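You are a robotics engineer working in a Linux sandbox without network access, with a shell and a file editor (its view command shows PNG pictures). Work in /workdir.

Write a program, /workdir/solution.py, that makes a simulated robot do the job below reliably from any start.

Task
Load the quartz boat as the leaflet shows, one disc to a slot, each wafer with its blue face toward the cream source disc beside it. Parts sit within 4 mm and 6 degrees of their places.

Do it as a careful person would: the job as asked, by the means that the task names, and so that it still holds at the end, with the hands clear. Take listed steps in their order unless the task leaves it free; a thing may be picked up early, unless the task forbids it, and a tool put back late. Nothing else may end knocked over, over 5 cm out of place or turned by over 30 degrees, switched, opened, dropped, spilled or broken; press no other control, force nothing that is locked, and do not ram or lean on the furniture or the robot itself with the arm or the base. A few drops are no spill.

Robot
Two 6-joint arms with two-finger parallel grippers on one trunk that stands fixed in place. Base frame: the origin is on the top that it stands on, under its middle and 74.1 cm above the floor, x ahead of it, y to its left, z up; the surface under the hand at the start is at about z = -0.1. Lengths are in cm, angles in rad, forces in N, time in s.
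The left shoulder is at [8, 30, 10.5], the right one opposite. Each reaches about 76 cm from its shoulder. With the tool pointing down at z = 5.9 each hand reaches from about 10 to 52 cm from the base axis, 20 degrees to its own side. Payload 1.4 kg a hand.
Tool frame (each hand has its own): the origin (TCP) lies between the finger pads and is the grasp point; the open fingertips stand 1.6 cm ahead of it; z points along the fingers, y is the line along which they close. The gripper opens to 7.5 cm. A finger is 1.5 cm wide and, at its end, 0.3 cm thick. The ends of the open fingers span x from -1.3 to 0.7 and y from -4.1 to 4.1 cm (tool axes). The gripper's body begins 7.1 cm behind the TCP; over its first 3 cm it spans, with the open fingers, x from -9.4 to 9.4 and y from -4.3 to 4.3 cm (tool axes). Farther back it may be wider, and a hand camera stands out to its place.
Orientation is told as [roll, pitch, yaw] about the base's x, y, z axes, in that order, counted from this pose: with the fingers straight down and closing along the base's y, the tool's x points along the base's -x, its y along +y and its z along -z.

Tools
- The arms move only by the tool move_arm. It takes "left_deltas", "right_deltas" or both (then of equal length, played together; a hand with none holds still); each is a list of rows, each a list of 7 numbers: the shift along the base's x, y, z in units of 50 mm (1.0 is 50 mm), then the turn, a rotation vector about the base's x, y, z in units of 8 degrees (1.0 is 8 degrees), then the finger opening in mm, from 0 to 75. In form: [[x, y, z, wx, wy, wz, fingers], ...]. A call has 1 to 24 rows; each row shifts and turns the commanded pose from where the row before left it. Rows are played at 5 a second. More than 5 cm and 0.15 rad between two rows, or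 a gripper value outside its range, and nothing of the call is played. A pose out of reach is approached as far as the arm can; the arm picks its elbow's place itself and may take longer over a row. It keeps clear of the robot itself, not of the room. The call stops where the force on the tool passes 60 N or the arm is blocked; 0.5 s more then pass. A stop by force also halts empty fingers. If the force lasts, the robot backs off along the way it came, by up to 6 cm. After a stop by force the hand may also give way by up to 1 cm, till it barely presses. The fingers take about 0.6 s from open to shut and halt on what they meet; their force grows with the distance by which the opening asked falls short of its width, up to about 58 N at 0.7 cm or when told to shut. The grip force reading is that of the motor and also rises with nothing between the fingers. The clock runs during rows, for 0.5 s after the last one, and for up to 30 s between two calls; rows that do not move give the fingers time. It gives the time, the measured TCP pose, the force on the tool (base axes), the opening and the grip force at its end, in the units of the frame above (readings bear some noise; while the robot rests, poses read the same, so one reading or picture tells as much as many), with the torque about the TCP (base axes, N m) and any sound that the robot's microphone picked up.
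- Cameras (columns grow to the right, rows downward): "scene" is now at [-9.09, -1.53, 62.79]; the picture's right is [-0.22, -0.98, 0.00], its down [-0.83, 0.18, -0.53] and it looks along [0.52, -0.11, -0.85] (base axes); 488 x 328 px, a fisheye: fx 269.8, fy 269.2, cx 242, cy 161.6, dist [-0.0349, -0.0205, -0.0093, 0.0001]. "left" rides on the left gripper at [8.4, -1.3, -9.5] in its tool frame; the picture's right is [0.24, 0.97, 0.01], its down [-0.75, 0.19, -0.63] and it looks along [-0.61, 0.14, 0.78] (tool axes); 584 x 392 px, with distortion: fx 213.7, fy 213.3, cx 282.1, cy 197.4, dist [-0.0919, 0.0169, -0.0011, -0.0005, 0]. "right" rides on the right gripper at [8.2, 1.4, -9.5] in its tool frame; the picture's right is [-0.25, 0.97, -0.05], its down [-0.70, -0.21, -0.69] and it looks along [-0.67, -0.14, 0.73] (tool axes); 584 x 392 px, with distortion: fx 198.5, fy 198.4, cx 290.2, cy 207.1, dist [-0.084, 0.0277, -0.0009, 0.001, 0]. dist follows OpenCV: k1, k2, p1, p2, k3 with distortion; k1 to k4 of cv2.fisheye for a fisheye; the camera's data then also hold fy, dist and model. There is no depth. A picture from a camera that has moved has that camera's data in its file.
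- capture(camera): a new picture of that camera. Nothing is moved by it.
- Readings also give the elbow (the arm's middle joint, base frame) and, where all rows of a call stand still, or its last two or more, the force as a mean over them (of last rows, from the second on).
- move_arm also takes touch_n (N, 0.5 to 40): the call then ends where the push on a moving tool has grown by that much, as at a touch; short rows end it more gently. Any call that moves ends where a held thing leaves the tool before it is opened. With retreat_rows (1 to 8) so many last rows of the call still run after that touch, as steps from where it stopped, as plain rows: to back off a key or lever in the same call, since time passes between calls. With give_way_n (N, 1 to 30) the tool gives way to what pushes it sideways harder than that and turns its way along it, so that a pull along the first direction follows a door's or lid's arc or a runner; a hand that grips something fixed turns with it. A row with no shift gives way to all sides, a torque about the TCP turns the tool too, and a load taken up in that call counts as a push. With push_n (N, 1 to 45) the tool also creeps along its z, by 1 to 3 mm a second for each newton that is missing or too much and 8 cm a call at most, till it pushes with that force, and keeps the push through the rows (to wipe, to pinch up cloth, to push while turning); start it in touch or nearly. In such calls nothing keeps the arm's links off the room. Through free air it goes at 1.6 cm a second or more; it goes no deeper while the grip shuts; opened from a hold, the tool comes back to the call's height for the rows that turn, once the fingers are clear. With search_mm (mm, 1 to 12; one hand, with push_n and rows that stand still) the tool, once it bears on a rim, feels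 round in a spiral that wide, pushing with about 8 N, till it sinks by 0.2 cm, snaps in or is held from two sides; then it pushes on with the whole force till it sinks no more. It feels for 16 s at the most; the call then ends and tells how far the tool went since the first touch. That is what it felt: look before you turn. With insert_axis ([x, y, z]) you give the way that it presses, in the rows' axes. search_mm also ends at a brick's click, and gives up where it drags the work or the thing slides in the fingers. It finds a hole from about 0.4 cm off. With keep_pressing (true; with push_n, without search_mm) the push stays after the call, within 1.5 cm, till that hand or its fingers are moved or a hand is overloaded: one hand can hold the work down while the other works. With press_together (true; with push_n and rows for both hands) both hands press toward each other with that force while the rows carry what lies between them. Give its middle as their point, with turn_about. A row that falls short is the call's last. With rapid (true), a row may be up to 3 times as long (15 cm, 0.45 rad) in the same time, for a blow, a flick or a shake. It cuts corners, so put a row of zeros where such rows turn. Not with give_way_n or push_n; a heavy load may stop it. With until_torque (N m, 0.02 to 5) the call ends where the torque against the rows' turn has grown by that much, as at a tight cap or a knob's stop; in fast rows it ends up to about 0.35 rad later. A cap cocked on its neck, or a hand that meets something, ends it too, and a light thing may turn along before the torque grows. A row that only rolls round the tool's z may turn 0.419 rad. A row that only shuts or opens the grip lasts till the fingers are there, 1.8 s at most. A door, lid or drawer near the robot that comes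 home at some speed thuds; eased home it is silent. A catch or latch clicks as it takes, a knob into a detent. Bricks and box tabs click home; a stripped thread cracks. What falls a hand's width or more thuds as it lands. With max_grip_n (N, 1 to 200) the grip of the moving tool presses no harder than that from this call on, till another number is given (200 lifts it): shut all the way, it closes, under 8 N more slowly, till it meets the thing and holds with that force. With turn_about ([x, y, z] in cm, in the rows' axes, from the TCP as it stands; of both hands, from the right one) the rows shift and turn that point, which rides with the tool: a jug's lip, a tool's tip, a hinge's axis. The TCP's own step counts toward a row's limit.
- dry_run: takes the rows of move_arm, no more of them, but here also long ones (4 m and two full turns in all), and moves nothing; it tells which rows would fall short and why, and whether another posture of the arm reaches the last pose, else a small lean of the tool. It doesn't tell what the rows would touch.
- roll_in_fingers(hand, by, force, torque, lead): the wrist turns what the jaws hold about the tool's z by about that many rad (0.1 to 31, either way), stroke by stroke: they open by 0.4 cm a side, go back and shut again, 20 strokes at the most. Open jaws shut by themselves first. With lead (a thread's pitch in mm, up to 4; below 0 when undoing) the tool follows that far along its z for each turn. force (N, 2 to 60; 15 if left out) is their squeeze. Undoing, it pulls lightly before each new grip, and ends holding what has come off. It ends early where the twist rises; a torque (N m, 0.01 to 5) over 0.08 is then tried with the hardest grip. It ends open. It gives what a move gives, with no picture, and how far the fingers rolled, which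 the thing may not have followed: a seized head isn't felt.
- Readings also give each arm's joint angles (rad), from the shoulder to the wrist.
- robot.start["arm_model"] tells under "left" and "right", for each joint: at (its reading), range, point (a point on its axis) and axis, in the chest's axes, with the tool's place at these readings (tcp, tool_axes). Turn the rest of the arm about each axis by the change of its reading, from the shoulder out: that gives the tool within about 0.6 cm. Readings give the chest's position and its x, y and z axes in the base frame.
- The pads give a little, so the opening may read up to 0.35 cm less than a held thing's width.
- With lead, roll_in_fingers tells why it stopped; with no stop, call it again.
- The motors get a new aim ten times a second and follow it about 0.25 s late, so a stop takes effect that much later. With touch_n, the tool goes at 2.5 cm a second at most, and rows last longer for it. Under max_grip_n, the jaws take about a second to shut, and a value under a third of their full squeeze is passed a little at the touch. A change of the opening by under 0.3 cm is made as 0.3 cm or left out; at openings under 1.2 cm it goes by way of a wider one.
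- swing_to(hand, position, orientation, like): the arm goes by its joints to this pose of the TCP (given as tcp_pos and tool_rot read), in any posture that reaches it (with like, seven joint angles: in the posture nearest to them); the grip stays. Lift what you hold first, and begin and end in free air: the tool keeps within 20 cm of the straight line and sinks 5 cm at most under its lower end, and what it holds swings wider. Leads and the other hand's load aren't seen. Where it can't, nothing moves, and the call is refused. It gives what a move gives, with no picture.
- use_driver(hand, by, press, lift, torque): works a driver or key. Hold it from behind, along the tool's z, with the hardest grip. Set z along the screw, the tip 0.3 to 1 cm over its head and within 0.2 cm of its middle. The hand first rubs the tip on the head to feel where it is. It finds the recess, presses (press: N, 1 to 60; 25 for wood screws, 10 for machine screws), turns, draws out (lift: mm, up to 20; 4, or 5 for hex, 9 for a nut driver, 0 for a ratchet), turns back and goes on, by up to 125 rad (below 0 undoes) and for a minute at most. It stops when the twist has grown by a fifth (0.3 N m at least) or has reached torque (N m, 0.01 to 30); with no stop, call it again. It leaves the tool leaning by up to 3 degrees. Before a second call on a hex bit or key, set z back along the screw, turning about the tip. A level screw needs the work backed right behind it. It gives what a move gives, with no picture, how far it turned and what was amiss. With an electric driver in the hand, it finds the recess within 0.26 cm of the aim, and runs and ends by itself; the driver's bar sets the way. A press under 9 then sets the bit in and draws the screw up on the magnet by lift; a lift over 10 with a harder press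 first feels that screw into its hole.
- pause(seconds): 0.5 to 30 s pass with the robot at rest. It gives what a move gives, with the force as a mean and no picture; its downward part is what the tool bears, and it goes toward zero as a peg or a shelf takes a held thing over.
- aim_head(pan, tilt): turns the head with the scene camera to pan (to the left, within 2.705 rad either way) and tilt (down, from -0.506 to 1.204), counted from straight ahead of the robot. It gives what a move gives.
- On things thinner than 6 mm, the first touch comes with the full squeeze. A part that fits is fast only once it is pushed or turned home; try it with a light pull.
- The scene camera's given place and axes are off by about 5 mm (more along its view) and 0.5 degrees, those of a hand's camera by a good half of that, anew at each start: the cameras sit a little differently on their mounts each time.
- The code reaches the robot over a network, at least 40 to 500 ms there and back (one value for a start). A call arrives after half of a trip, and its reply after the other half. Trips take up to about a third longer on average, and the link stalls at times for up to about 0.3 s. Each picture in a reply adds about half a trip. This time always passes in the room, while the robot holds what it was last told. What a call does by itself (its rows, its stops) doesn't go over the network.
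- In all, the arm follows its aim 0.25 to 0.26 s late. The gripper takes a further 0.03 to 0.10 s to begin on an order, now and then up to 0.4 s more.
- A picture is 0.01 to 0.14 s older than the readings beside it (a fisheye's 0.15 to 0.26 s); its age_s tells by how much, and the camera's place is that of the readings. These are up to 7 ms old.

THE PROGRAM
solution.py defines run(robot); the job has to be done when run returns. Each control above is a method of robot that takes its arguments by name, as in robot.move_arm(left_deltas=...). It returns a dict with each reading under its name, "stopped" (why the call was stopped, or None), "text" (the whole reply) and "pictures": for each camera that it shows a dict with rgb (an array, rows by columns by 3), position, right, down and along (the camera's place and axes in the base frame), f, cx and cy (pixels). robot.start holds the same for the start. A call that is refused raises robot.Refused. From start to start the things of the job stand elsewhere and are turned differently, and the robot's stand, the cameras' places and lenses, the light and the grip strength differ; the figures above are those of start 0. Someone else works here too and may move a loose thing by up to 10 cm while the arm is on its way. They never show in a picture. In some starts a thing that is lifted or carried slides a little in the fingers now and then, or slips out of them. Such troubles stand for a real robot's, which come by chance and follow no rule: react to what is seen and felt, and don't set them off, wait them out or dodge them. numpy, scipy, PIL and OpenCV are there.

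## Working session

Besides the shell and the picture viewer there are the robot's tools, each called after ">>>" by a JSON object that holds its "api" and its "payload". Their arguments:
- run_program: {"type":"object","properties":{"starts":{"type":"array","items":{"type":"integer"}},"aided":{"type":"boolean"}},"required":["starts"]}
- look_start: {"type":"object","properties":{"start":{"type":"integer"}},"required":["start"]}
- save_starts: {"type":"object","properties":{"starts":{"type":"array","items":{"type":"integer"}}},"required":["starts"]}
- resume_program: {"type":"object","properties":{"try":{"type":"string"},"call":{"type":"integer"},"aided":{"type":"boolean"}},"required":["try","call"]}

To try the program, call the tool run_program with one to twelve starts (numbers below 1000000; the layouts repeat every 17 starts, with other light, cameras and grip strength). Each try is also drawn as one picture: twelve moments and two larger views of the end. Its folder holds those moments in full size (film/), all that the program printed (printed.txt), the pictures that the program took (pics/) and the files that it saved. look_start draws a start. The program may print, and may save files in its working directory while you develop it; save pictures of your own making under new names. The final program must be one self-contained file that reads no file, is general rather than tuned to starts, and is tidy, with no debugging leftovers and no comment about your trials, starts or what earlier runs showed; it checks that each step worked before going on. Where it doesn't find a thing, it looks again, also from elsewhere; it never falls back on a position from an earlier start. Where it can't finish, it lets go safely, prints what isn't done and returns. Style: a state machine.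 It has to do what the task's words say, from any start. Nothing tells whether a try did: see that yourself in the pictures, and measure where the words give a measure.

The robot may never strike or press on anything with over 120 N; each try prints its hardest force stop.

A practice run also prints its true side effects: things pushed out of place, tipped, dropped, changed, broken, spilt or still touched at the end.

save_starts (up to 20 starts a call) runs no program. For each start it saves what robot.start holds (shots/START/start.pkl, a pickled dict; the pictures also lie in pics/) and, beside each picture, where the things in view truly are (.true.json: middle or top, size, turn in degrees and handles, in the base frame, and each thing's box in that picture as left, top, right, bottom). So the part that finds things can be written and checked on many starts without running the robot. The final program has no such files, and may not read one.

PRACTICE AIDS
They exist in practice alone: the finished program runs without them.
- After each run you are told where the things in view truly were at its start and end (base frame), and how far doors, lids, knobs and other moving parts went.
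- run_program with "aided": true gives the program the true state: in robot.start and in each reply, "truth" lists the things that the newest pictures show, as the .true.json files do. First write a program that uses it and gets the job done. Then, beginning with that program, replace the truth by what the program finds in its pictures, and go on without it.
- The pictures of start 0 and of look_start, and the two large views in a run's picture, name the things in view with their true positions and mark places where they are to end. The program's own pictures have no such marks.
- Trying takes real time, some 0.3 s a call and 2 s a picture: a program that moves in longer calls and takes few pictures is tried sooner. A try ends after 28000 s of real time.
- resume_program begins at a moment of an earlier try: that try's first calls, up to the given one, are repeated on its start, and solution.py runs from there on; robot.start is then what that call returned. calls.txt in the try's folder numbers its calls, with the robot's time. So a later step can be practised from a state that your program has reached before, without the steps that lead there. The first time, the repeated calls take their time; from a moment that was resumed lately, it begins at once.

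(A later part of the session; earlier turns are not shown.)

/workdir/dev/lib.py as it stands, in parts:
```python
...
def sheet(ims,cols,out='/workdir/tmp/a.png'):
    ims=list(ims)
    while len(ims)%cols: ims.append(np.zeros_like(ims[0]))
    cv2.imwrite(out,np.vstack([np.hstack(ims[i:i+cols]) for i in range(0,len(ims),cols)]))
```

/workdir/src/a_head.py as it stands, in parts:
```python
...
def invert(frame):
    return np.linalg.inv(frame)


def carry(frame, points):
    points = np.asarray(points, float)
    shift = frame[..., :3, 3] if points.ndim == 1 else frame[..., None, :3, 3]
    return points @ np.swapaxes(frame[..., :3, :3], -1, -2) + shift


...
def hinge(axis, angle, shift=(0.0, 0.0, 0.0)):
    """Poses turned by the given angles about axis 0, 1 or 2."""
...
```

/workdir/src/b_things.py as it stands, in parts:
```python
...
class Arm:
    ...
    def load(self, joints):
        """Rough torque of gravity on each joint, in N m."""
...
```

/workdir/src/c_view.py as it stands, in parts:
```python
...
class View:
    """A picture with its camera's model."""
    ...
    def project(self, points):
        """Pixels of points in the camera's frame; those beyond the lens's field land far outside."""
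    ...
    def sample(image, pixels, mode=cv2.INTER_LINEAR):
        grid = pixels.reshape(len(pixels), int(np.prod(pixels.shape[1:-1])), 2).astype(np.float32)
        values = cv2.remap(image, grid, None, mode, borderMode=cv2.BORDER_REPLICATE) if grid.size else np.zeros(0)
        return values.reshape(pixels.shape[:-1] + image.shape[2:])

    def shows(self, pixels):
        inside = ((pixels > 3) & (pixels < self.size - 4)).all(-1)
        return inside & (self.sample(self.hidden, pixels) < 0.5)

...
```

```bash
cd /workdir && cat src/c_view.py dev/lib.py dev/t_scene.py
```

```text
# ---------------------------------------------------------------- pictures

class View:
    """A picture with its camera's model."""

    def __init__(self, picture):
        self.picture = picture
        self.frame = pose(np.array([picture["right"], picture["down"], picture["along"]]).T, picture["position"])
        self.colour = cv2.GaussianBlur(np.asarray(picture["rgb"], np.float32), (0, 0), 0.55)
        self.grey = self.colour.mean(2)
        self.size = np.array(self.grey.shape[::-1])
        self.hidden = np.zeros(self.grey.shape, np.float32)

    def project(self, points):
        """Pixels of points in the camera's frame; those beyond the lens's field land far outside."""
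        lens, k = self.picture, np.r_[self.picture.get("dist", ()), np.zeros(5)]
        x, y = np.moveaxis(points[..., :2] / np.maximum(points[..., 2:], 1e-2), -1, 0)
        square = x * x + y * y + 1e-12
        if lens.get("model") == "fisheye":
            angle = np.arctan(np.sqrt(square))
            gain = angle * np.polyval([*k[3::-1], 1], angle ** 2) / np.sqrt(square)
            u, v = x * gain, y * gain
        else:
            gain = np.polyval([k[4], k[1], k[0], 1], np.minimum(square, 3.0))
            u = x * gain + 2 * k[2] * x * y + k[3] * (square + 2 * x * x)
            v = y * gain + 2 * k[3] * x * y + k[2] * (square + 2 * y * y)
        pixels = np.stack([u * lens["f"] + lens["cx"], v * lens.get("fy", lens["f"]) + lens["cy"]], -1)
        return np.clip(pixels, -5000, 5000)

    @staticmethod
    def sample(image, pixels, mode=cv2.INTER_LINEAR):
        grid = pixels.reshape(len(pixels), int(np.prod(pixels.shape[1:-1])), 2).astype(np.float32)
        values = cv2.remap(image, grid, None, mode, borderMode=cv2.BORDER_REPLICATE) if grid.size else np.zeros(0)
        return values.reshape(pixels.shape[:-1] + image.shape[2:])

    def shows(self, pixels):
        inside = ((pixels > 3) & (pixels < self.size - 4)).all(-1)
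        return inside & (self.sample(self.hidden, pixels) < 0.5)

    def hide(self, points, border):
        """Disregard the part of the picture that the hull of these points covers."""
        hull = cv2.convexHull(np.round(self.project(points)).astype(np.int32))
        cv2.fillConvexPoly(self.hidden, hull, 1.0)
        cv2.polylines(self.hidden, [hull], True, 1.0, 2 * border + 1)


class TableMap:
    """The scene pictures laid onto the table: brightness and blueness against the table's own."""
    CELL = 0.5
    CORNER = np.array([-15.0, -90.0])
    SHAPE = (210, 360)
    # Brightness and blueness of the things against the table.
    WHITE, BLACK, BLUE = (0.6, 0.0), (-0.6, 0.0), (-0.3, 1.2)
    TINTS = {WAFER: (-0.55, 0.0), SOURCE: (-0.1, 0.0), BAFFLE: (-0.6, 0.0)}

    def __init__(self, views, table, scale):
        self.table, self.scale = table, scale
        self.eye = np.mean([view.frame[:3, 3] for view in views], 0)
        self.height = table + 3.5
        cells = np.moveaxis(np.indices(self.SHAPE), 0, -1) * self.CELL + self.CORNER
        points = np.dstack([cells, np.full(self.SHAPE, self.height)])
        colour, merit = np.zeros(self.SHAPE + (3,), np.float32), np.zeros(self.SHAPE)
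        for view in views:
            local = carry(invert(view.frame), points)
            pixels = view.project(local)
            central = unit(local)[..., 2] * view.shows(pixels)
            better = central > np.maximum(merit, 0.6)
            colour[better], merit[better] = view.sample(view.colour, pixels)[better], central[better]
        self.cells, self.known = cells, merit > 0
        near = self.known & (abs(cells[..., 0] - 25) < 20) & (abs(cells[..., 1]) < 35)
        if not near.any():
            raise Trouble("the table is not in view")
        ratio = np.log((colour + 8) / (np.median(colour[near], 0) + 8))
        bright, blue = np.clip(ratio.mean(2), -0.6, 0.6), np.clip(ratio[..., 2] - ratio[..., 0] - 0.2, 0, 1.2)
        self.image = (np.dstack([bright, blue]) * self.known[..., None]).astype(np.float32)

    def flatten(self, points):
        """Where points appear on the map, in cm."""
        sight = points - self.eye
        return (self.eye + sight * (self.height - self.eye[2]) / sight[..., 2:])[..., :2]

    def sketch(self, rack, place, yaw):
        """How the rack would look at a place, and the patch over which to compare it."""
        half = int((rack.end + 9) / self.CELL)
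        frame = hinge(2, yaw, (*place, self.table + self.scale * (FOOT + rack.stand)))
        image = np.zeros((2 * half + 1, 2 * half + 1, 3), np.float32)

        def paint(points, tint, width=0.0):
            cells = (self.flatten(carry(frame, np.array(points) * self.scale)) - place) / self.CELL + half
            corners = np.round(cells[:, ::-1] * 16).astype(np.int32)
            if width:
                cv2.polylines(image, [corners], False, (*tint, 1.0), int(width / self.CELL), shift=4)
            else:
                cv2.fillConvexPoly(image, corners, (*tint, 1.0), shift=4)

        eye = carry(invert(frame), self.eye)
        if rack.stand:
            paint([(x * (rack.end + 2.2), y * 6.6, -FOOT) for x, y in ((1, 1), (1, -1), (-1, -1), (-1, 1))], self.BLACK)
        tint = self.BLUE if rack.blue else self.WHITE
        for bar in rack.bars:
            paint(bar[:6].reshape(2, 3), tint, 2 * bar[6] * 0.8)
        for slot in sorted(rack.filled(), key=lambda slot: -abs(rack.slot_x[slot] - eye[0])):
            paint(ring(RADIUS, 16) + EX * rack.slot_x[slot], self.TINTS[rack.discs[slot].kind])
        paint(rack.bars[3 if eye[1] > 0 else 0, :6].reshape(2, 3), tint, 2 * ROD)
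        return cv2.GaussianBlur(image[..., :2], (0, 0), 0.7), cv2.dilate(image[..., 2], np.ones((7, 7)))

    def match(self, rack, place, yaw, reach):
        """The best likeness of the rack within reach of a place, and where that is."""
        sketch, patch = self.sketch(rack, place, yaw)
        used = slice(0, 2 if rack.blue or rack.stand else 1)
        sketch, steps = sketch[..., used], int(reach / self.CELL)
        offsets = np.arange(-steps - len(patch) // 2, steps + len(patch) // 2 + 1)
        cells = np.stack(np.meshgrid(offsets, offsets), -1) + ((place - self.CORNER) / self.CELL)[::-1]
        area = np.ascontiguousarray(View.sample(self.image, cells)[..., used])
        shared = cv2.matchTemplate(area, np.ascontiguousarray(sketch), cv2.TM_CCORR)
        energy = cv2.matchTemplate((area ** 2).sum(2), patch, cv2.TM_CCORR)
        likeness = 2 * shared / (energy + (sketch ** 2).sum())
        best = np.unravel_index(likeness.argmax(), likeness.shape)
        return float(likeness[best]), *(place + (np.array(best) - steps) * self.CELL), yaw

    def find(self, rack, near=None):
        """Likeness, x, y and yaw of the rack's best match, anywhere or near a place."""
        places = [near] if near is not None else itertools.product((17.0, 42.0), np.arange(-50.0, 51, 25))
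        found = sorted(max(self.match(rack, np.array(place), yaw, 14) for yaw in np.radians(np.arange(-180, 0, 10)))
                       for place in places)
        return max(self.match(rack, np.array([x, y]), yaw + change, 2.5)
                   for _, x, y, yaw in found[-3:] for change in np.radians(np.arange(-14, 15, 2)))

    def erase(self, rack, place, yaw):
        """Take a rack that is accounted for off the map."""
        patch = cv2.erode(self.sketch(rack, place, yaw)[1], np.ones((5, 5)))
        covered = View.sample(patch, ((self.cells - place) / self.CELL + len(patch) // 2)[..., ::-1])
        self.image *= 1 - covered[..., None]


import glob,pickle,json,os,sys,time
for _f in sorted(glob.glob('/workdir/src/*.py')): exec(compile(open(_f).read(),_f,'exec'))
np.set_printoptions(suppress=True,linewidth=200,precision=2)
def sheet(ims,cols,out='/workdir/tmp/a.png'):
    ims=list(ims)
    while len(ims)%cols: ims.append(np.zeros_like(ims[0]))
    cv2.imwrite(out,np.vstack([np.hstack(ims[i:i+cols]) for i in range(0,len(ims),cols)]))
exec(open('dev/lib.py').read())
LAY=pickle.load(open('tmp/lay.pkl','rb'))
for s in range(17):
    t0=time.time()
    d=pickle.load(open(f'shots/{s}/start.pkl','rb'))
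    m=TableMap([View(d['pictures']['scene'])],-.5,.96);o=''
    for k,r in(('boat',Rack('boat',[None]*11,stand=PLATE)),('b',Rack('b',[BAFFLE,SOURCE,SOURCE,SOURCE,BAFFLE],blue=True)),('w',Rack('w',[WAFER]*6))):
        sc,x,y,yaw=m.find(r);m.erase(r,np.array([x,y]),yaw)
        o+=f' {k} {sc:.2f} {np.round(np.array([x,y,np.degrees(yaw)])-LAY[s][k],1)} (next {m.find(r)[0]:.2f})'
    print(s,o,round(time.time()-t0,1))
```

```bash
cd /workdir && cat dev/geo.py dev/survey.py
```

```text
"""Offline: measure the rack's shape by bundle adjustment over edge points."""
import numpy as np, cv2, pickle, glob
from scipy.spatial.transform import Rotation as Rot
from scipy.optimize import least_squares
R0=np.diag([-1.,1.,-1.])
def rpy2R(r): return Rot.from_euler('xyz',r).as_matrix()@R0
def mk(R,p):
    T=np.eye(4);T[:3,:3]=R;T[:3,3]=p;return T
def rv(v): return cv2.Rodrigues(np.asarray(v,float))[0]
def ap(T,P): return P@T[:3,:3].T+T[:3,3]
def unit(v): return v/np.linalg.norm(v,axis=-1,keepdims=True)
inv=np.linalg.inv
class View:
    def __init__(s,p):
        s.p=p; s.rgb=p['rgb']; s.T=mk(np.array([p['right'],p['down'],p['along']]).T,p['position'])
        s.g=cv2.GaussianBlur(s.rgb.astype(np.float32).mean(2),(0,0),0.5)
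    def proj(s,P):
        p=s.p; d=p['dist']; z=np.maximum(P[...,2],1e-3); x=P[...,0]/z;y=P[...,1]/z; r2=x*x+y*y
        if p['model']=='fisheye':
            r=np.sqrt(r2)+1e-9;t=np.arctan(r);t2=t*t;k=t*(1+t2*(d[0]+t2*(d[1]+t2*(d[2]+t2*d[3]))))/r;u=x*k;v=y*k
        else:
            r2=np.minimum(r2,3.5);k=1+r2*(d[0]+r2*(d[1]+r2*d[4]))
            u=x*k+2*d[2]*x*y+d[3]*(r2+2*x*x);v=y*k+d[2]*(r2+2*y*y)+2*d[3]*x*y
        return np.stack([u*p['f']+p['cx'],v*p['fy']+p['cy']],-1)
    def samp(s,uv,im=None):
        im=s.g if im is None else im
        sh=uv.shape[:-1]; m=uv.reshape(sh[0],-1,2).astype(np.float32)
        return cv2.remap(im,m[...,0],m[...,1],cv2.INTER_CUBIC,borderMode=cv2.BORDER_REPLICATE).reshape(sh)
G=dict(a1=4.91,h1=1.96,a2=2.215,h2=4.72,r=0.6,xe=12.5,re=0.428)
def cyls(G):
    C=[]
    pts=[(-G['a1'],-G['h1']),(-G['a2'],-G['h2']),(G['a2'],-G['h2']),(G['a1'],-G['h1'])]
    for y,z in pts: C.append(([-12.8,y,z],[12.8,y,z],G['r']))
    for sx in(-1,1):
        for a,b in zip(pts,pts[1:]): C.append(([sx*G['xe'],*a],[sx*G['xe'],*b],G['re']))
    return C
def feats(G,eye):
    C=cyls(G);A=[];D=[];Rr=[];K=[]
    for i,(a,b,r) in enumerate(C):
        a=np.array(a);b=np.array(b);d=unit(b-a)
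        if i<4:
            for x in np.arange(-5,5)*2.2+1.1: A.append([x,a[1],a[2]]);D.append(d);Rr.append(r);K.append(0)
            for x in np.arange(-5,6)*2.2: A.append([x,a[1],a[2]]);D.append(d);Rr.append(r-0.09);K.append(1)
        else:
            for t in(0.3,0.5,0.7): A.append(a+(b-a)*t);D.append(d);Rr.append(r);K.append(0)
    A=np.array(A*2);D=np.array(D*2);Rr=np.array(Rr*2);sg=np.repeat([1,-1],len(K));K=np.array(K*2)
    v=eye-A;v-=D*(v*D).sum(1,keepdims=True);L=np.linalg.norm(v,axis=1);v/=L[:,None]
    c=Rr/L;N=v*c[:,None]+np.cross(D,v)*(sg*np.sqrt(1-c*c))[:,None]
    return A+N*Rr[:,None],N,D,K
def hits(C,eye,Q):
    d=unit(Q-eye);h=np.zeros(len(Q),bool)
    for a,b,r in C:
        a=np.array(a)-eye;e=np.array(b)-eye-a
        ap_=a-d*(d@a)[:,None];ep=e-d*(d@e)[:,None]
        t=np.clip(-(ap_*ep).sum(1)/((ep*ep).sum(1)+1e-9),0,1)
        h|=np.linalg.norm(ap_+ep*t[:,None],axis=1)<r
    return h
def extra(G): return [([sx*12,-4.3,-5.8],[sx*12,4.3,-5.8],0.7) for sx in(-1,1)]
def measure(v,T,G,L):
    eye=inv(T)[:3,3];P,N,D,K=feats(G,eye);C=cyls(G)+extra(G)
    ok=~hits(C,eye,P+N*0.15)&~hits(C,eye,P+N*0.3)
    uv=v.proj(ap(T,P));t=v.proj(ap(T,P+D*0.1))-uv;n=v.proj(ap(T,P+N*0.1))-uv
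    ts=np.linalg.norm(t,axis=1)*10;t=unit(t);n=unit(n-t*(n*t).sum(1,keepdims=True))
    ok&=(uv>6).all(1)&(uv<[578,386]).all(1)&(ap(T,P)[:,2]>2)
    out=[]
    s=np.arange(-L,L+.01,.25)
    for i in np.where(ok)[0]:
        if K[i]==0:
            q=uv[i]+s[:,None,None]*n[i]+np.linspace(-.4,.4,5)[None,:,None]*ts[i]*t[i]
            pr=v.samp(q).mean(1);g=-(pr[4:]-pr[:-4]);j=np.argmax(g*np.exp(-.5*(s[2:-2]/L)**2))
            while 0<j<len(g)-1 and max(g[j-1],g[j+1])>g[j]: j+=1 if g[j+1]>g[j-1] else -1
            if 0<j<len(g)-1 and g[j]>14:
                o=s[j+2]+.25*.5*(g[j-1]-g[j+1])/(g[j-1]-2*g[j]+g[j+1]);out.append((i,uv[i]+o*n[i],n[i]))
        elif L<4:
            xs=np.linspace(-.8,.8,33);q=v.proj(ap(T,P[i]+xs[:,None]*D[i]));pr=v.samp(q[None])[0]
            base=np.interp(xs,[-.7,.7],[pr[:5].mean(),pr[-5:].mean()]);d=base-pr
            if d.max()>25 and abs(base[0]-base[-1])<d.max()*.6 and abs((unit(eye-P[i])*D[i]).sum())<0.6:
                w=np.maximum(d-d.max()*.4,0);x=(w*xs).sum()/w.sum()
                nn=v.proj(ap(T,P[i]+N[i]*.1))-uv[i];m=unit(np.array([-nn[1],nn[0]]))
                out.append((i,v.proj(ap(T,P[i]+x*D[i])),m))
    return np.array([o[0] for o in out]),np.array([o[1] for o in out]),np.array([o[2] for o in out]),K
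def search(v,T,G,rng=30):
    eye=inv(T)[:3,3];P,N,D,K=feats(G,eye);C=cyls(G)+extra(G)
    ok=~hits(C,eye,P+N*0.15)&(K==0);P=P[ok];N=N[ok];w=np.where(abs(D[ok,0])<.5,3,1)
    g=cv2.GaussianBlur(v.g,(0,0),1.5);gy,gx=np.gradient(g);m=np.hypot(gx,gy);gx/=m+6;gy/=m+6
    best=(-9,None);f=v.p['f']
    for rz in np.arange(-8,8.1,1):
      for sc in(.92,.96,1,1.04,1.08):
        T1=T.copy();T1[:3,3]*=sc;T1=mk(rv([0,0,np.radians(rz)]),[0,0,0])@T1
        Pc=ap(T1,P);Qc=ap(T1,P+N*.1)
        a=np.arange(-rng,rng+1,2)/f;W=np.stack(np.meshgrid(a,a,[0]),-1).reshape(-1,3);Rs=Rot.from_rotvec(W).as_matrix()
        uv=v.proj(np.einsum('kij,nj->kni',Rs,Pc));n=unit(v.proj(Qc)-v.proj(Pc))
        ins=(uv>0).all(2)&(uv<[583,391]).all(2)
        s=(-(v.samp(uv,gx)*n[:,0]+v.samp(uv,gy)*n[:,1])*ins)@w/w.sum()
        k=s.argmax()
        if s[k]>best[0]: best=(s[k],mk(Rs[k],[0,0,0])@T1)
    return best[1]
def resid(v,T,G,m,bias=0):
    P=feats(G,inv(T)[:3,3])[0][m[0]]
    return ((v.proj(ap(T,P))-m[1])*m[2]).sum(1)+bias*(m[3][m[0]]==0)
def upd(T,x): return T@mk(rv(x[:3]),x[3:6])
def refine(v,T,G,Ls=(6,6,5,4,3,3,2.5)):
    for L in Ls:
        m=measure(v,T,G,L)
        r=least_squares(lambda x:np.r_[resid(v,upd(T,x),G,m),x*.5],np.zeros(6),loss='cauchy',f_scale=L/5,max_nfev=8);T=upd(T,r.x)
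    return T,m,r.fun[:-6]
def draw(v,T,G,m=None,sc=2):
    im=cv2.resize(v.rgb[:,:,::-1],None,fx=sc,fy=sc,interpolation=cv2.INTER_CUBIC)
    P=feats(G,inv(T)[:3,3])[0]
    for u in v.proj(ap(T,P)):
        if np.abs(u).max()<2000: cv2.circle(im,tuple(np.round((u+.5)*sc-.5).astype(int)),1,(0,0,255),-1)
    if m is not None:
        for u in m[1]: cv2.circle(im,tuple(np.round((u+.5)*sc-.5).astype(int)),1,(0,255,0),-1)
    return im[::-1,::-1]
def load(run):
    log=pickle.load(open(glob.glob(f'runs/{run}*/log.pkl')[0],'rb'));out=[];last=None
    for i,(n,kw,o) in enumerate(log):
        if 'left_tcp_pos' in o: last=o
        if n=='capture': out.append((i,kw['camera'],View(o['pictures'][kw['camera']]),last))
    return log,out
if __name__=='__main__':
    res=[]
    for run,sel in(('003',[7,8,9]),('004',[0,-15,-14,-13,-12,-8,-6,-5,-4,-3,-2])):
        log,V=load(run);b=[t for t in log[0][2]['truth'] if t['name']=='quartz boat'][0];s=b['size'][0]/29.3
        R=rv([0,0,np.radians(b['yaw'])]);Tw=mk(R,np.array(b['centre'])+R@[-1.62*s,0,3.78*s])
        for k in sel:
            i,h,v,last=V[k];T=inv(v.T)@Tw;T[:3,3]/=s
            T1=search(v,T,G);T1,m,r=refine(v,T1,G);res.append((v,T1,m))
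            T2=T1.copy();T2[:3,3]*=s;E=inv(Tw)@v.T@T2
            print(run,i,len(r),np.median(abs(r)).round(2),np.degrees(Rot.from_matrix(E[:3,:3]).as_rotvec()).round(2),E[:3,3].round(2))
    pickle.dump([(v.p,T) for v,T,m in res],open('tmp/fits.pkl','wb'))
    ims=[draw(v,T,G,m,1) for v,T,m in res]+[np.zeros((392,584,3),np.uint8)]
    cv2.imwrite('tmp/a.png',np.vstack([np.hstack(ims[i:i+3]) for i in range(0,15,3)]))
import pickle
class Arm:
    def __init__(s,name): s.name=name; s.base=np.array([6,30 if name=='left' else -30,10.5])
    def joints(s,T):
        x,z,p=T[...,:3,0],T[...,:3,2],T[...,:3,3]
        W=p-16.62*z-4.4*x-s.base
        q1=np.arctan2(W[...,1],W[...,0]);e=np.stack([np.cos(q1),np.sin(q1),0*q1],-1);n=np.stack([-np.sin(q1),np.cos(q1),0*q1],-1)
        phi=np.arctan2((z*e).sum(-1),z[...,2])%(2*np.pi);q5=np.arcsin((z*n).sum(-1))
        r=np.hypot(W[...,0],W[...,1])-2-7.4*np.sin(phi);h=W[...,2]-7.4*np.cos(phi)
        c=(r*r+h*h-26.4**2-25.23**2)/(2*26.4*25.23);b=np.arccos(np.clip(c,-1,1))
        q2=np.arctan2(r,h)-np.arctan2(25.23*np.sin(b),26.4+25.23*np.cos(b));q3=b+.24;q4=phi-q2-q3
        x0=e*np.cos(phi)[...,None]-EZ*np.sin(phi)[...,None]
        q6=np.arctan2((np.cross(x0,x)*z).sum(-1),(x0*x).sum(-1))
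        m=np.min([b-.35,2.81-b,q2+1.536,2.06-q2,1.536-abs(q4),1.2-abs(q5),2.06-abs(q6),2.5-abs(q1),np.hypot(W[...,0],W[...,1])/10-.9],0)
        return np.stack([q1,q2,q3,q4,q5,q6],-1),m
    def fk(s,q):
        e=np.array([np.cos(q[0]),np.sin(q[0]),0]);n=np.cross(EZ,e);d=lambda a:e*np.sin(a)+EZ*np.cos(a)
        sh=s.base+2*e;el=sh+26.4*d(q[1]);j4=el+25.23*d(q[1]+q[2]-.24);phi=q[1:4].sum();W=j4+7.4*d(phi)
        x0=d(phi+np.pi/2);z=d(phi)*np.cos(q[4])+n*np.sin(q[4]);x=x0*np.cos(q[5])+np.cross(z,x0)*np.sin(q[5])
        T=pose(np.array([x,np.cross(z,x),z]).T,W+16.62*z+4.4*x)
        return T,(sh,el,j4,W,x0,n)
    def pts(s,q):
        T,(sh,el,j4,W,x0,n)=s.fk(q)
        return np.vstack([carry(T,np.array([[0,0,0],[8,0,-10],[-8,0,-7],[-4,0,-10]])),j4,W-5*x0])
def run(robot):
    log=[('start',{},robot.start)];last=[robot.start]
    def call(name,**kw):
        o=getattr(robot,name)(**kw);log.append((name,kw,o))
        if 'left_tcp_pos' in o:last[0]=o
        return o
    read=lambda h:pose(Rotation.from_euler('xyz',last[0][h+'_tool_rot']).as_matrix()@TOOL_DOWN,last[0][h+'_tcp_pos'])
    cmd={h:read(h) for h in('left','right')};A={h:Arm(h) for h in cmd}
    def go(h,q,w):
        q0=A[h].joints(cmd[h])[0];rows=[]
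        for t in np.linspace(0,1,int(abs(q-q0).max()/.09)+2)[1:]:
            for T in between(cmd[h],A[h].fk(q0+(q-q0)*t)[0],4.5,.14):
                rows.append(list((T-cmd[h])[:3,3]/5)+list(np.degrees(Rotation.from_matrix(T[:3,:3]@cmd[h][:3,:3].T).as_rotvec())/8)+[w]);cmd[h]=T
        for i in range(0,len(rows),24):
            o=call('move_arm',**{h+'_deltas':rows[i:i+24]})
            if o['stopped']: print(o['stopped'])
        print(h,q.round(2),untwist(invert(cmd[h])@read(h)).round(3),[k for k in o if 'reach' in k])
    c=np.array([t for t in robot.start['truth'] if t['name']=='quartz boat'][0]['centre'])
    def free(h,q):
        P=A[h].pts(q)
        return P[:,2].min()>15.5 and (P[:,0]-np.clip(P[:,2],0,25)*.3).max()<c[0]+6 and norm(P[:,:2]).min()>14 and norm(P[:,:2]-A[h].base[:2]).min()>11 and norm(P[:,:2]-A[h].base[:2]*[1,-1]).min()>20
    rng=np.random.default_rng(0)
    park={'left':np.array([.8,-.3,1.7,1.2,0,0]),'right':np.array([-.8,-.3,1.7,1.2,0,0])}
    try:
        for h in cmd: go(h,A[h].joints(cmd[h])[0]+[0,-.3,0,0,0,0],75);go(h,park[h],12)
        for pan in(0,.5,-.5): call('aim_head',pan=pan,tilt=.98);call('capture',camera='scene')
        for h in cmd:
            p=robot.start['pictures'][h];S=robot.start
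            X=invert(pose(Rotation.from_euler('xyz',S[h+'_tool_rot']).as_matrix()@TOOL_DOWN,S[h+'_tcp_pos']))@pose(np.array([p['right'],p['down'],p['along']]).T,p['position'])
            q0=park[h];n=0
            while n<22:
                q=rng.uniform([-1.4,-.9,.9,-.8,-1,-1.9],[1.4,1.2,2.7,1.45,1,1.9]);T=A[h].fk(q)[0];v=carry(invert(T@X),c)
                if not(15<norm(v)<34 and unit(v)[2]>.8 and unit(v)[1]<-.1 and A[h].joints(T)[1]>.08 and np.allclose(A[h].joints(T)[0],q,atol=1e-3) and abs(unit((T@X)[:3,3]-c)[1])<.7): continue
                if all(free(h,q0+(q-q0)*t) for t in np.linspace(0.1,1,12)) and (n<21 or all(free(h,q+(park[h]-q)*t) for t in np.linspace(0,.9,12))):
                    go(h,q,[12,40,0,75][n%4]);call('capture',camera=h);q0=q;n+=1
            go(h,park[h],12)
    finally: pickle.dump(log,open('log.pkl','wb'))
```

```bash
cd /workdir && cat dev/cal.py dev/finger.py dev/reach.py; cat shots/0/pics/*scene*.true.json | head -c 3500; ls shots/0/pics
```

```text
exec(open('src/a_head.py').read());exec(open('dev/survey.py').read())
from scipy.optimize import least_squares
np.set_printoptions(suppress=True,linewidth=200,precision=2)
def torque(A,q):
    T,(sh,el,j4,W,x0,n)=A.fk(q);z=T[:3,2]
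    M=[(1.4,sh+.6*(el-sh)),(1.0,(el+j4)/2+.1*(j4-el)),(.8,(j4+W)/2),(.8,W+8*z)]
    t=lambda p,ax,k:sum(m*np.cross(c-p,-EZ)@ax for m,c in M[k:])*.098
    return np.array([0,t(sh,n,0),t(el,n,1),t(j4,n,2),t(W,-x0,3),0])
for run,Tw,s,out in pickle.load(open('tmp/f5.pkl','rb')):
  for h in('left','right'):
    A=Arm(h);D=[o for o in out if o[1]==h and o[5]>70 and o[6]<.2]
    Q=[A.joints(o[4])[0] for o in D];tq=[torque(A,q) for q in Q];X=invert(D[0][4])@D[0][3]
    for mode in(0,1,2):
        def f(x,full=False):
            r=[]
            for j,(o,q,t) in enumerate(zip(D,Q,tq)):
                T=o[2].copy();T[:3,3]*=s*(1+x[22]/100)
                qq=q+np.radians(x[:6]+t*np.r_[0,x[6:10],0]*(mode>0));qq[0]+=np.radians(x[23+j])*(mode>1)
                E=untwist(invert(Tw@twist(np.r_[0,0,np.radians(x[18]),x[19:22]]))@A.fk(qq)[0]@X@twist(np.r_[np.radians(x[10:13]),x[13:16]])@T)
                r.append(np.r_[np.degrees(E[:3]),E[3:]])
            if full: return np.array(r)
            return np.r_[(np.array(r)/[.2,.2,.2,.07,.07,.07]).ravel(),x/np.r_[[3]*6,[1]*4,[.3]*3,[.25]*3,1,1,.3,.05,.05,.05,2,[.1]*len(D)]]
        x=least_squares(f,np.zeros(23+len(D))).x
        if mode==0: print(run,h,len(D),'raw',np.sqrt((f(x*0,True)**2).mean(0)))
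        print('   rms',f(x,True).std(0),'off',x[:6],'sag',x[6:10],'X',x[10:16],'boat',x[18:23])
    globals().setdefault('XX',{})[run,h]=X@twist(np.r_[np.radians(x[10:13]),x[13:16]])
pickle.dump(XX,open('tmp/X.pkl','wb'))
import sys; sys.path.insert(0,'dev')
from geo import *
np.set_printoptions(suppress=True,linewidth=200,precision=3)
XX=pickle.load(open('tmp/X.pkl','rb'));S=[]
for j,((run,h),X) in enumerate(XX.items()):
    log,V=load(run);V=[v for v in V if v[1]==h]
    for k in range(4):
        p=dict(V[k][2].p);p['rgb']=np.mean([v[2].rgb for v in V[k::4]],0).astype(np.uint8);w=[v[3][h+'_width'] for v in V[k::4]]
        if j==0: print(w)
        S.append((j,View(p),inv(X),np.mean(w) or -.24))
# z, xback, xfront, inner, outer_front, outer_back
F=np.array([[1.5,-.6,.6,0,.2,.2],[-.9,-2.6,.6,0.06,.56,.4],[-5.,-6.4,.6,.3,2.33,2.1]])
def hulls(F,w):
    out=[]
    for sg in(1,-1):
        sec=[np.array([[xb,sg*(w/2+g),z],[xf,sg*(w/2+g),z],[xf,sg*(w/2+t),z],[xb,sg*(w/2+tb),z]]) for z,xb,xf,g,t,tb in F]
        out+=[np.vstack(sec[i:i+2]) for i in range(len(sec)-1)]
    return np.array(out)
def meas(v,T,F,w,L):
    H=hulls(F,w);U=v.proj(ap(T,H)).astype(np.float32);I=[cv2.convexHull(u,returnPoints=False)[:,0] for u in U];out=[];s=np.arange(-L,L+.01,.25)
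    for k,idx in enumerate(I):
        for a,b in zip(idx,np.roll(idx,-1)):
            if a>=4 and b>=4: continue
            d=U[k,b]-U[k,a];l=np.linalg.norm(d);n=np.array([d[1],-d[0]])/l;n*=np.sign(n@(U[k,a]-U[k].mean(0)));c=int(l/6)+1
            for t in(np.arange(c)+.5)/c:
                uv=v.proj(ap(T,H[k,a]*(1-t)+H[k,b]*t))
                if any(cv2.pointPolygonTest(U[m][I[m]],tuple(map(float,uv+n*e)),False)>0 for m in range(4) for e in(1.5,4)):continue
                pr=v.samp((uv+s[:,None]*n)[None])[0];g=pr[4:]-pr[:-4];j=g.argmax()
                if 0<j<len(g)-1 and g[j]>8: out.append((k,a,b,t,*(uv+n*(s[j+2]+.125*(g[j-1]-g[j+1])/(g[j-1]-2*g[j]+g[j+1]))),*n))
    return np.array(out)
dX=np.zeros((6,7))
TT=lambda T,d:mk(rv(np.radians(d[:3])),d[3:6])@T
for L in(4,3,2.5,2,2):
    M=[meas(v,TT(T,dX[j]),F,w,L) for j,v,T,w in S]
    def f(x):
        Fx=F+x[:18].reshape(3,6);d=x[18:].reshape(6,7);r=[]
        for (j,v,T,w),m in zip(S,M):
            H=hulls(Fx,w);k,a,b=m[:,:3].astype(int).T;t=m[:,3:4]
            r.append(((v.proj(ap(TT(T,d[j]),H[k,a]*(1-t)+H[k,b]*t))-m[:,4:6])*m[:,6:8]).sum(1)+d[j,6])
        r=np.concatenate(r);r=np.sign(r)*np.sqrt(np.log1p((r/(L/8))**2))*L/8
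        return np.r_[r,(d/[.3,.3,.3,.1,.1,.15,.3]).ravel()*1,x[:18]*(30 if L>2.6 else 4)]
    r=least_squares(f,np.r_[np.zeros(18),dX.ravel()],max_nfev=10);F=F+r.x[:18].reshape(3,6);dX=r.x[18:].reshape(6,7)
print(F);print(dX);print(np.median(abs(r.fun)))
ims=[]
for j,v,T,w in S[:4]+S[12:16]:
    im=cv2.resize((255*(v.rgb[:,:,::-1]/255.)**.6).astype(np.uint8),None,fx=3,fy=3,interpolation=cv2.INTER_CUBIC)
    for u in v.proj(ap(TT(T,dX[j]),hulls(F,w))): cv2.polylines(im,[cv2.convexHull(np.round(u*3+1).astype(np.int32))],True,(0,0,255))
    u=v.proj(ap(T,np.array([0,w/2*(w>3),1.6]))).astype(int)*3;ims.append(im[u[1]-40:u[1]+330,u[0]-170:u[0]+200][::-1,::-1])
cv2.imwrite('tmp/a.png',np.vstack([np.hstack(ims[:4]),np.hstack(ims[4:])]))
import sys; sys.path.insert(0,'dev')
from geo import *
import json,os
def back(s,u,z):
    v=View(pickle.load(open(f'shots/{s}/start.pkl','rb'))['pictures']['scene'])
    return least_squares(lambda x:v.proj(ap(inv(v.T),np.array([x[0],x[1],z])))-u,[30,0]).x
LAY={}
man={1:{'boat':[(179,119),(232,57)]},3:{'boat':[(191,409-328),(283,417-328)]},9:{'boat':[(127,186),(203,153)]},14:{'boat':[(1187-976,463-328),(1285-976,446-328)]},
     4:{'boat':[(702-488,465-328),(787-488,470-328)],'w':[(634-488,484-328),(662-488,509-328)],'b':[(808-488,483-328),(848-488,477-328)]},7:{'w':[(583-488,932-656),(600-488,963-656)]}}
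for s in range(17):
    L={};p=f'shots/{s}/pics/000_scene.true.json';z=-.5;sc=.96
    for t in (json.load(open(p))['things'] if os.path.exists(p) else []):
        if t['name']=='quartz boat': y=np.radians(t['yaw']);L['boat']=(t['centre'][0]-1.55*np.cos(y),t['centre'][1]-1.55*np.sin(y),t['yaw'])
        if t['name']=='transfer cassette': L['w' if t['size'][0]/t['size'][1]>1.25 else 'b']=(*t['centre'][:2],t['yaw']);z=t['foot_top_z'][0];sc=t['size'][1]/11.1
    for k,(a,b) in man.get(s,{}).items():
        a=back(s,a,3);b=back(s,b,3);L[k]=(*((a+b)/2),np.degrees(np.arctan2(*(b-a)[::-1])))
    L['z']=z;L['s']=sc;LAY[s]=L
pickle.dump(LAY,open('tmp/lay.pkl','wb'))
def ik(side,T):
    x,z,p=T[...,:3,0],T[...,:3,2],T[...,:3,3]
    W=p-16.62*z-4.4*x-[6,30*side,10.5]
    q1=np.arctan2(W[...,1],W[...,0]);e=np.stack([np.cos(q1),np.sin(q1),0*q1],-1);n=np.stack([-np.sin(q1),np.cos(q1),0*q1],-1)
    phi=np.arctan2((z*e).sum(-1),z[...,2])%(2*np.pi);q5=np.arcsin((z*n).sum(-1))
    r=np.hypot(W[...,0],W[...,1])-2-7.4*np.sin(phi);h=W[...,2]-7.4*np.cos(phi)
    c=(r*r+h*h-26.4**2-25.23**2)/(2*26.4*25.23);b=np.arccos(np.clip(c,-1,1))
    q2=np.arctan2(r,h)-np.arctan2(25.23*np.sin(b),26.4+25.23*np.cos(b));q3=b+.24;q4=phi-q2-q3
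    x0=e*np.cos(phi)[...,None]-np.array([0,0,1])*np.sin(phi)[...,None]
    q6=np.arctan2((np.cross(x0,x)*z).sum(-1),(x0*x).sum(-1))
    m=np.min([b-.35,2.81-b,q2+1.536,2.06-q2,1.536-abs(q4),1.4-abs(q5),2.06-abs(q6),2.5-abs(q1)],0)
    cam=p+9*x-10.3*z
    m=np.where((np.linalg.norm(cam[...,:2]-[6,30*side],axis=-1)<8)&(cam[...,2]<17)|(cam[...,2]<4)|(np.hypot(W[...,0],W[...,1])<7),-1,m)
    return m
def grasp(rack,k,n,sig,al,z,s):
    R=rv([0,0,np.radians(rack[2])]);c=np.array([rack[0],rack[1],z])+R@[(k-(n-1)/2)*2.2*s,0,0]
    Rt=R@rv([0,0,np.pi/2*sig])@rv([0,-al,0])@R0
    return mk(Rt,c-Rt[:,2]*4.6)
if __name__=='__main__':
  A=np.arange(-40,76,2)
  for s,L in LAY.items():
    print('==',s,{k:np.round(L[k]).astype(int).tolist() for k in('w','boat','b')})
    for nm,n,ks in(('w',6,(0,5)),('boat',11,(0,3,7,10)),('b',5,(0,4))):
        o=''
        for k in ks:
            o+=f' |{k}'
            for side in(1,-1):
                for sig in(1,-1):
                    m=ik(side,np.array([grasp(L[nm],k,n,sig,np.radians(a),L['z']+L['s']*(6.4+.8*(nm=='boat'))+1.,L['s']) for a in A]))>0.07
                    if m.any(): o+=f" {'L' if side>0 else 'R'}{'' if sig>0 else '*'}[{A[m].min()},{A[m].max()}]"
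        print('  ',nm,o)
{"time_s": 0.0, "things": [{"name": "carbide baffle", "centre": [40.7, -38.0, 5.9], "size": [9.5, 9.5, 0.3], "yaw": 48.0, "tilt": 90, "foot_top_z": [1.2, 10.7], "box": [309, 92, 339, 113]}, {"name": "device wafer", "centre": [27.1, 18.6, 5.8], "size": [9.5, 9.3, 0.1], "yaw": -1.0, "tilt": 90, "foot_top_z": [1.2, 10.4], "box": [125, 162, 139, 199]}, {"name": "source disc", "centre": [39.2, -36.6, 5.9], "size": [9.5, 9.5, 0.2], "yaw": 48.0, "tilt": 90, "foot_top_z": [1.2, 10.7], "box": [307, 96, 337, 118]}, {"name": "device wafer", "centre": [27.1, 20.7, 5.8], "size": [9.5, 9.3, 0.1], "yaw": -1.0, "tilt": 90, "foot_top_z": [1.2, 10.4], "box": [118, 163, 131, 200]}, {"name": "device wafer", "centre": [27.2, 22.8, 5.8], "size": [9.5, 9.3, 0.1], "yaw": -1.0, "tilt": 90, "foot_top_z": [1.2, 10.4], "box": [110, 164, 124, 201]}, {"name": "source disc", "centre": [37.6, -35.2, 5.9], "size": [9.5, 9.5, 0.2], "yaw": 48.0, "tilt": 90, "foot_top_z": [1.2, 10.7], "box": [304, 101, 335, 123]}, {"name": "device wafer", "centre": [27.2, 24.8, 5.8], "size": [9.5, 9.3, 0.1], "yaw": -1.0, "tilt": 90, "foot_top_z": [1.2, 10.4], "box": [103, 165, 117, 202]}, {"name": "device wafer", "centre": [27.3, 26.9, 5.8], "size": [9.5, 9.3, 0.1], "yaw": -1.0, "tilt": 90, "foot_top_z": [1.2, 10.4], "box": [96, 166, 110, 202]}, {"name": "source disc", "centre": [36.0, -33.8, 5.9], "size": [9.5, 9.5, 0.2], "yaw": 48.0, "tilt": 90, "foot_top_z": [1.2, 10.7], "box": [302, 105, 332, 126]}, {"name": "device wafer", "centre": [27.3, 29.0, 5.8], "size": [9.5, 9.3, 0.1], "yaw": -1.0, "tilt": 90, "foot_top_z": [1.2, 10.4], "box": [89, 168, 104, 204]}, {"name": "carbide baffle", "centre": [34.5, -32.4, 5.9], "size": [9.5, 9.5, 0.3], "yaw": 48.0, "tilt": 90, "foot_top_z": [1.2, 10.7], "box":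 [299, 110, 332, 137]}, {"name": "transfer cassette", "centre": [37.6, -35.2, 2.3], "size": [12.2, 10.6, 4.8], "yaw": -42.0, "tilt": 0, "foot_top_z": [-0.1, 4.7], "box": [295, 100, 340, 146]}, {"name": "transfer cassette", "centre": [27.2, 23.8, 2.3], "size": [14.3, 10.6, 4.8], "yaw": -91.0, "tilt": 0, "foot_top_z": [-0.1, 4.7], "box": [92, 165, 147, 213]}, {"name": "quartz boat", "centre": [36.6, -7.4, 3.0], "size": [27.9, 10.6, 4.8], "yaw": -79.0, "tilt": 0, "foot_top_z": [0.6, 5.4], "box": [173, 109, 272, 171]}, {"name": "leaflet", "centre": [62.8, -12.9, 12.8], "size": [40.8, 18.7, 25.8], "yaw": -80.0, "tilt": 0, "foot_top_z": [-0.1, 25.7], "box": [146, 4, 293, 119]}, {"name": "swab tub", "centre": [60.4, 57.4, 6.4], "size": [6.4, 6.4, 13.0], "yaw": -137.0, "tilt": 0, "foot_top_z": [-0.1, 12.9], "box": [36, 100, 59, 136]}]}000_left.json
000_left.png
000_left.true.json
000_right.json
000_right.png
000_right.true.json
000_scene.json
000_scene.png
000_scene.true.json
```

View /workdir/start0/pics/000_scene.png

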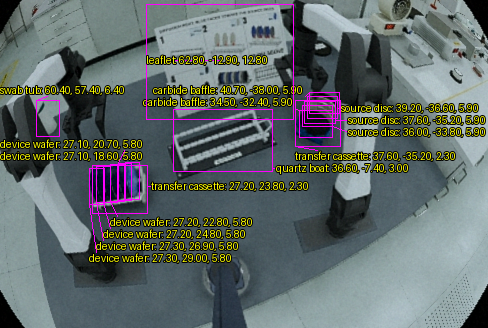

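```bash
cd /workdir && cat tmp/m.py tmp/z.py; ls runs/003_start0/pics/*.png | xargs -n1 basename | tr '\n' ' '; echo; ls runs/004_start8/pics/*.png | xargs -n1 basename | tr '\n' ' '
```

```text
import sys,cv2,numpy as np
# usage: m.py out cols scale rot files...
out,cols,sc,rot=sys.argv[1],int(sys.argv[2]),float(sys.argv[3]),int(sys.argv[4])
ims=[]
for f in sys.argv[5:]:
    im=cv2.imread(f)
    if rot and 'scene' not in f: im=im[::-1,::-1].copy()
    im=cv2.resize(im,(int(584*sc),int(392*sc)),interpolation=cv2.INTER_CUBIC if sc>1 else cv2.INTER_AREA)
    cv2.putText(im,f.split('/')[-1][:-4],(4,14),0,0.5,(0,255,255),1)
    ims.append(im)
while len(ims)%cols: ims.append(np.zeros_like(ims[0]))
cv2.imwrite(out,np.vstack([np.hstack(ims[i:i+cols]) for i in range(0,len(ims),cols)]))
import sys,cv2,numpy as np
out,f,rot=sys.argv[1],sys.argv[2],int(sys.argv[3]); x0,y0,x1,y1,sc=map(int,sys.argv[4:9])
im=cv2.imread(f)
if rot: im=im[::-1,::-1]
cv2.imwrite(out,cv2.resize(im[y0:y1,x0:x1],None,fx=sc,fy=sc,interpolation=cv2.INTER_CUBIC))
000_left.png 000_right.png 000_scene.png 003_right.png 005_right.png 008_right.png 010_right.png 012_right.png 014_right.png 017_right.png 019_right.png 021_right.png 023_right.png 027_right.png 030_left.png 032_left.png 035_left.png 036_scene.png 
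000_left.png 000_right.png 000_scene.png 005_right.png 041_right.png 045_right.png 048_right.png 052_right.png 055_right.png 059_right.png 062_right.png 066_right.png 069_right.png 073_right.png 076_right.png 080_right.png 112_right.png 116_right.png 119_right.png 123_right.png 126_right.png 130_right.png 133_right.png 137_right.png 158_right.png 162_right.png 165_right.png 169_right.png 172_right.png 175_right.png 179_right.png 182_right.png 184_right.png 186_right.png 189_right.png 191_right.png 193_right.png 195_right.png 198_right.png 200_right.png 202_right.png 204_right.png 207_right.png 209_right.png 212_right.png 214_right.png 216_right.png 
```

```bash
cd /workdir && P=runs/003_start0/pics; python tmp/m.py tmp/a.png 3 0.85 1 $P/003_right.png $P/005_right.png $P/008_right.png $P/010_right.png $P/012_right.png $P/014_right.png $P/030_left.png $P/032_left.png $P/035_left.png
```

```text
(no output)
```

View /workdir/tmp/a.png

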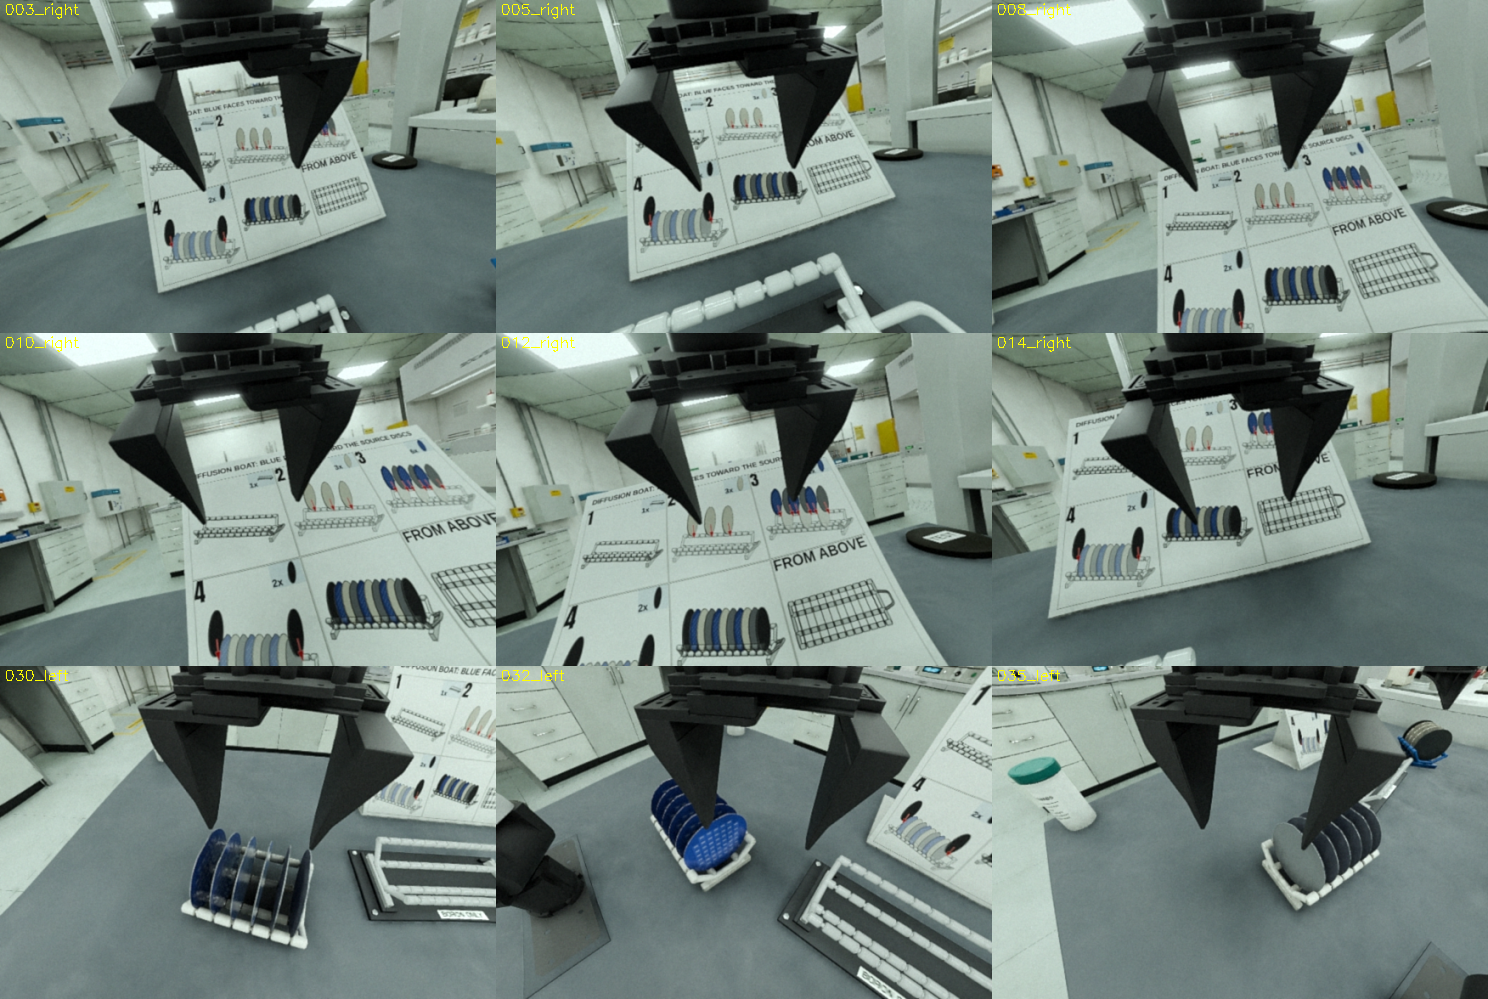

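```bash
cd /workdir && export OMP_NUM_THREADS=1 OPENBLAS_NUM_THREADS=1 && cat > dev/t_rect.py <<'E'
exec(open('dev/lib.py').read())
LAY=pickle.load(open('tmp/lay.pkl','rb'));ims=[]
for s in range(17):
    d=pickle.load(open(f'shots/{s}/start.pkl','rb'));v=View(d['pictures']['scene'])
    X,Y=np.meshgrid(np.arange(85,-15,-.5),np.arange(85,-85,-.5),indexing='ij')
    P=np.dstack([X,Y,0*X+LAY[s]['z']]);px=v.project(carry(invert(v.frame),P))
    im=(v.sample(v.colour,px)*v.shows(px)[...,None]).astype(np.uint8)[:,:,::-1].copy()
    cv2.putText(im,str(s),(4,14),0,.5,(0,255,255),1);ims.append(im)
    p=f'shots/{s}/pics/000_scene.true.json'
    for t in (json.load(open(p))['things'] if os.path.exists(p) else []):
        if t['name']=='leaflet':
            b=LAY[s]['boat'];print(s,np.round(b),t['centre'],t['size'],t['yaw'],carry(invert(hinge(2,np.radians(b[2]),(b[0],b[1],0))),t['centre']))
sheet(ims,4)
E
python dev/t_rect.py
```

```text
0 [ 36.  -6. -79.] [62.8, -12.9, 12.8] [40.8, 18.7, 25.8] -80.0 [11.95 24.67 12.8 ]
2 [  35.   10. -105.] [59.7, -8.2, 12.9] [42.6, 19.5, 26.9] -109.0 [10.97 28.61 12.9 ]
5 [ 36.  -3. -93.] [63.1, 0.3, 11.6] [39.7, 18.2, 25.1] -82.0 [-4.35 26.53 11.6 ]
6 [ 33.  -2. -95.] [54.7, 1.4, 12.7] [43.0, 19.7, 27.2] -90.0 [-5.57 21.76 12.7 ]
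7 [ 31.  28. -83.] [55.8, 30.2, 12.7] [40.2, 18.4, 25.4] -92.0 [ 1.06 24.74 12.7 ]
8 [ 38.  -7. -84.] [57.4, 5.7, 12.7] [43.3, 19.8, 27.3] -83.0 [-10.61  20.18  12.7 ]
11 [ 34.  -4. -85.] [62.9, -8.3, 12.4] [41.0, 18.8, 25.9] -89.0 [ 6.62 28.07 12.4 ]
12 [ 28.  11. -88.] [53.4, 18.4, 12.2] [39.0, 17.9, 24.6] -94.0 [-6.57 25.4  12.2 ]
13 [  29.   -8. -105.] [55.8, -4.6, 12.5] [40.0, 18.3, 25.2] -112.0 [-10.22  25.    12.5 ]
15 [ 33.  -8. -83.] [62.6, 1.3, 13.8] [44.4, 20.4, 28.1] -86.0 [-5.52 30.19 13.8 ]
```

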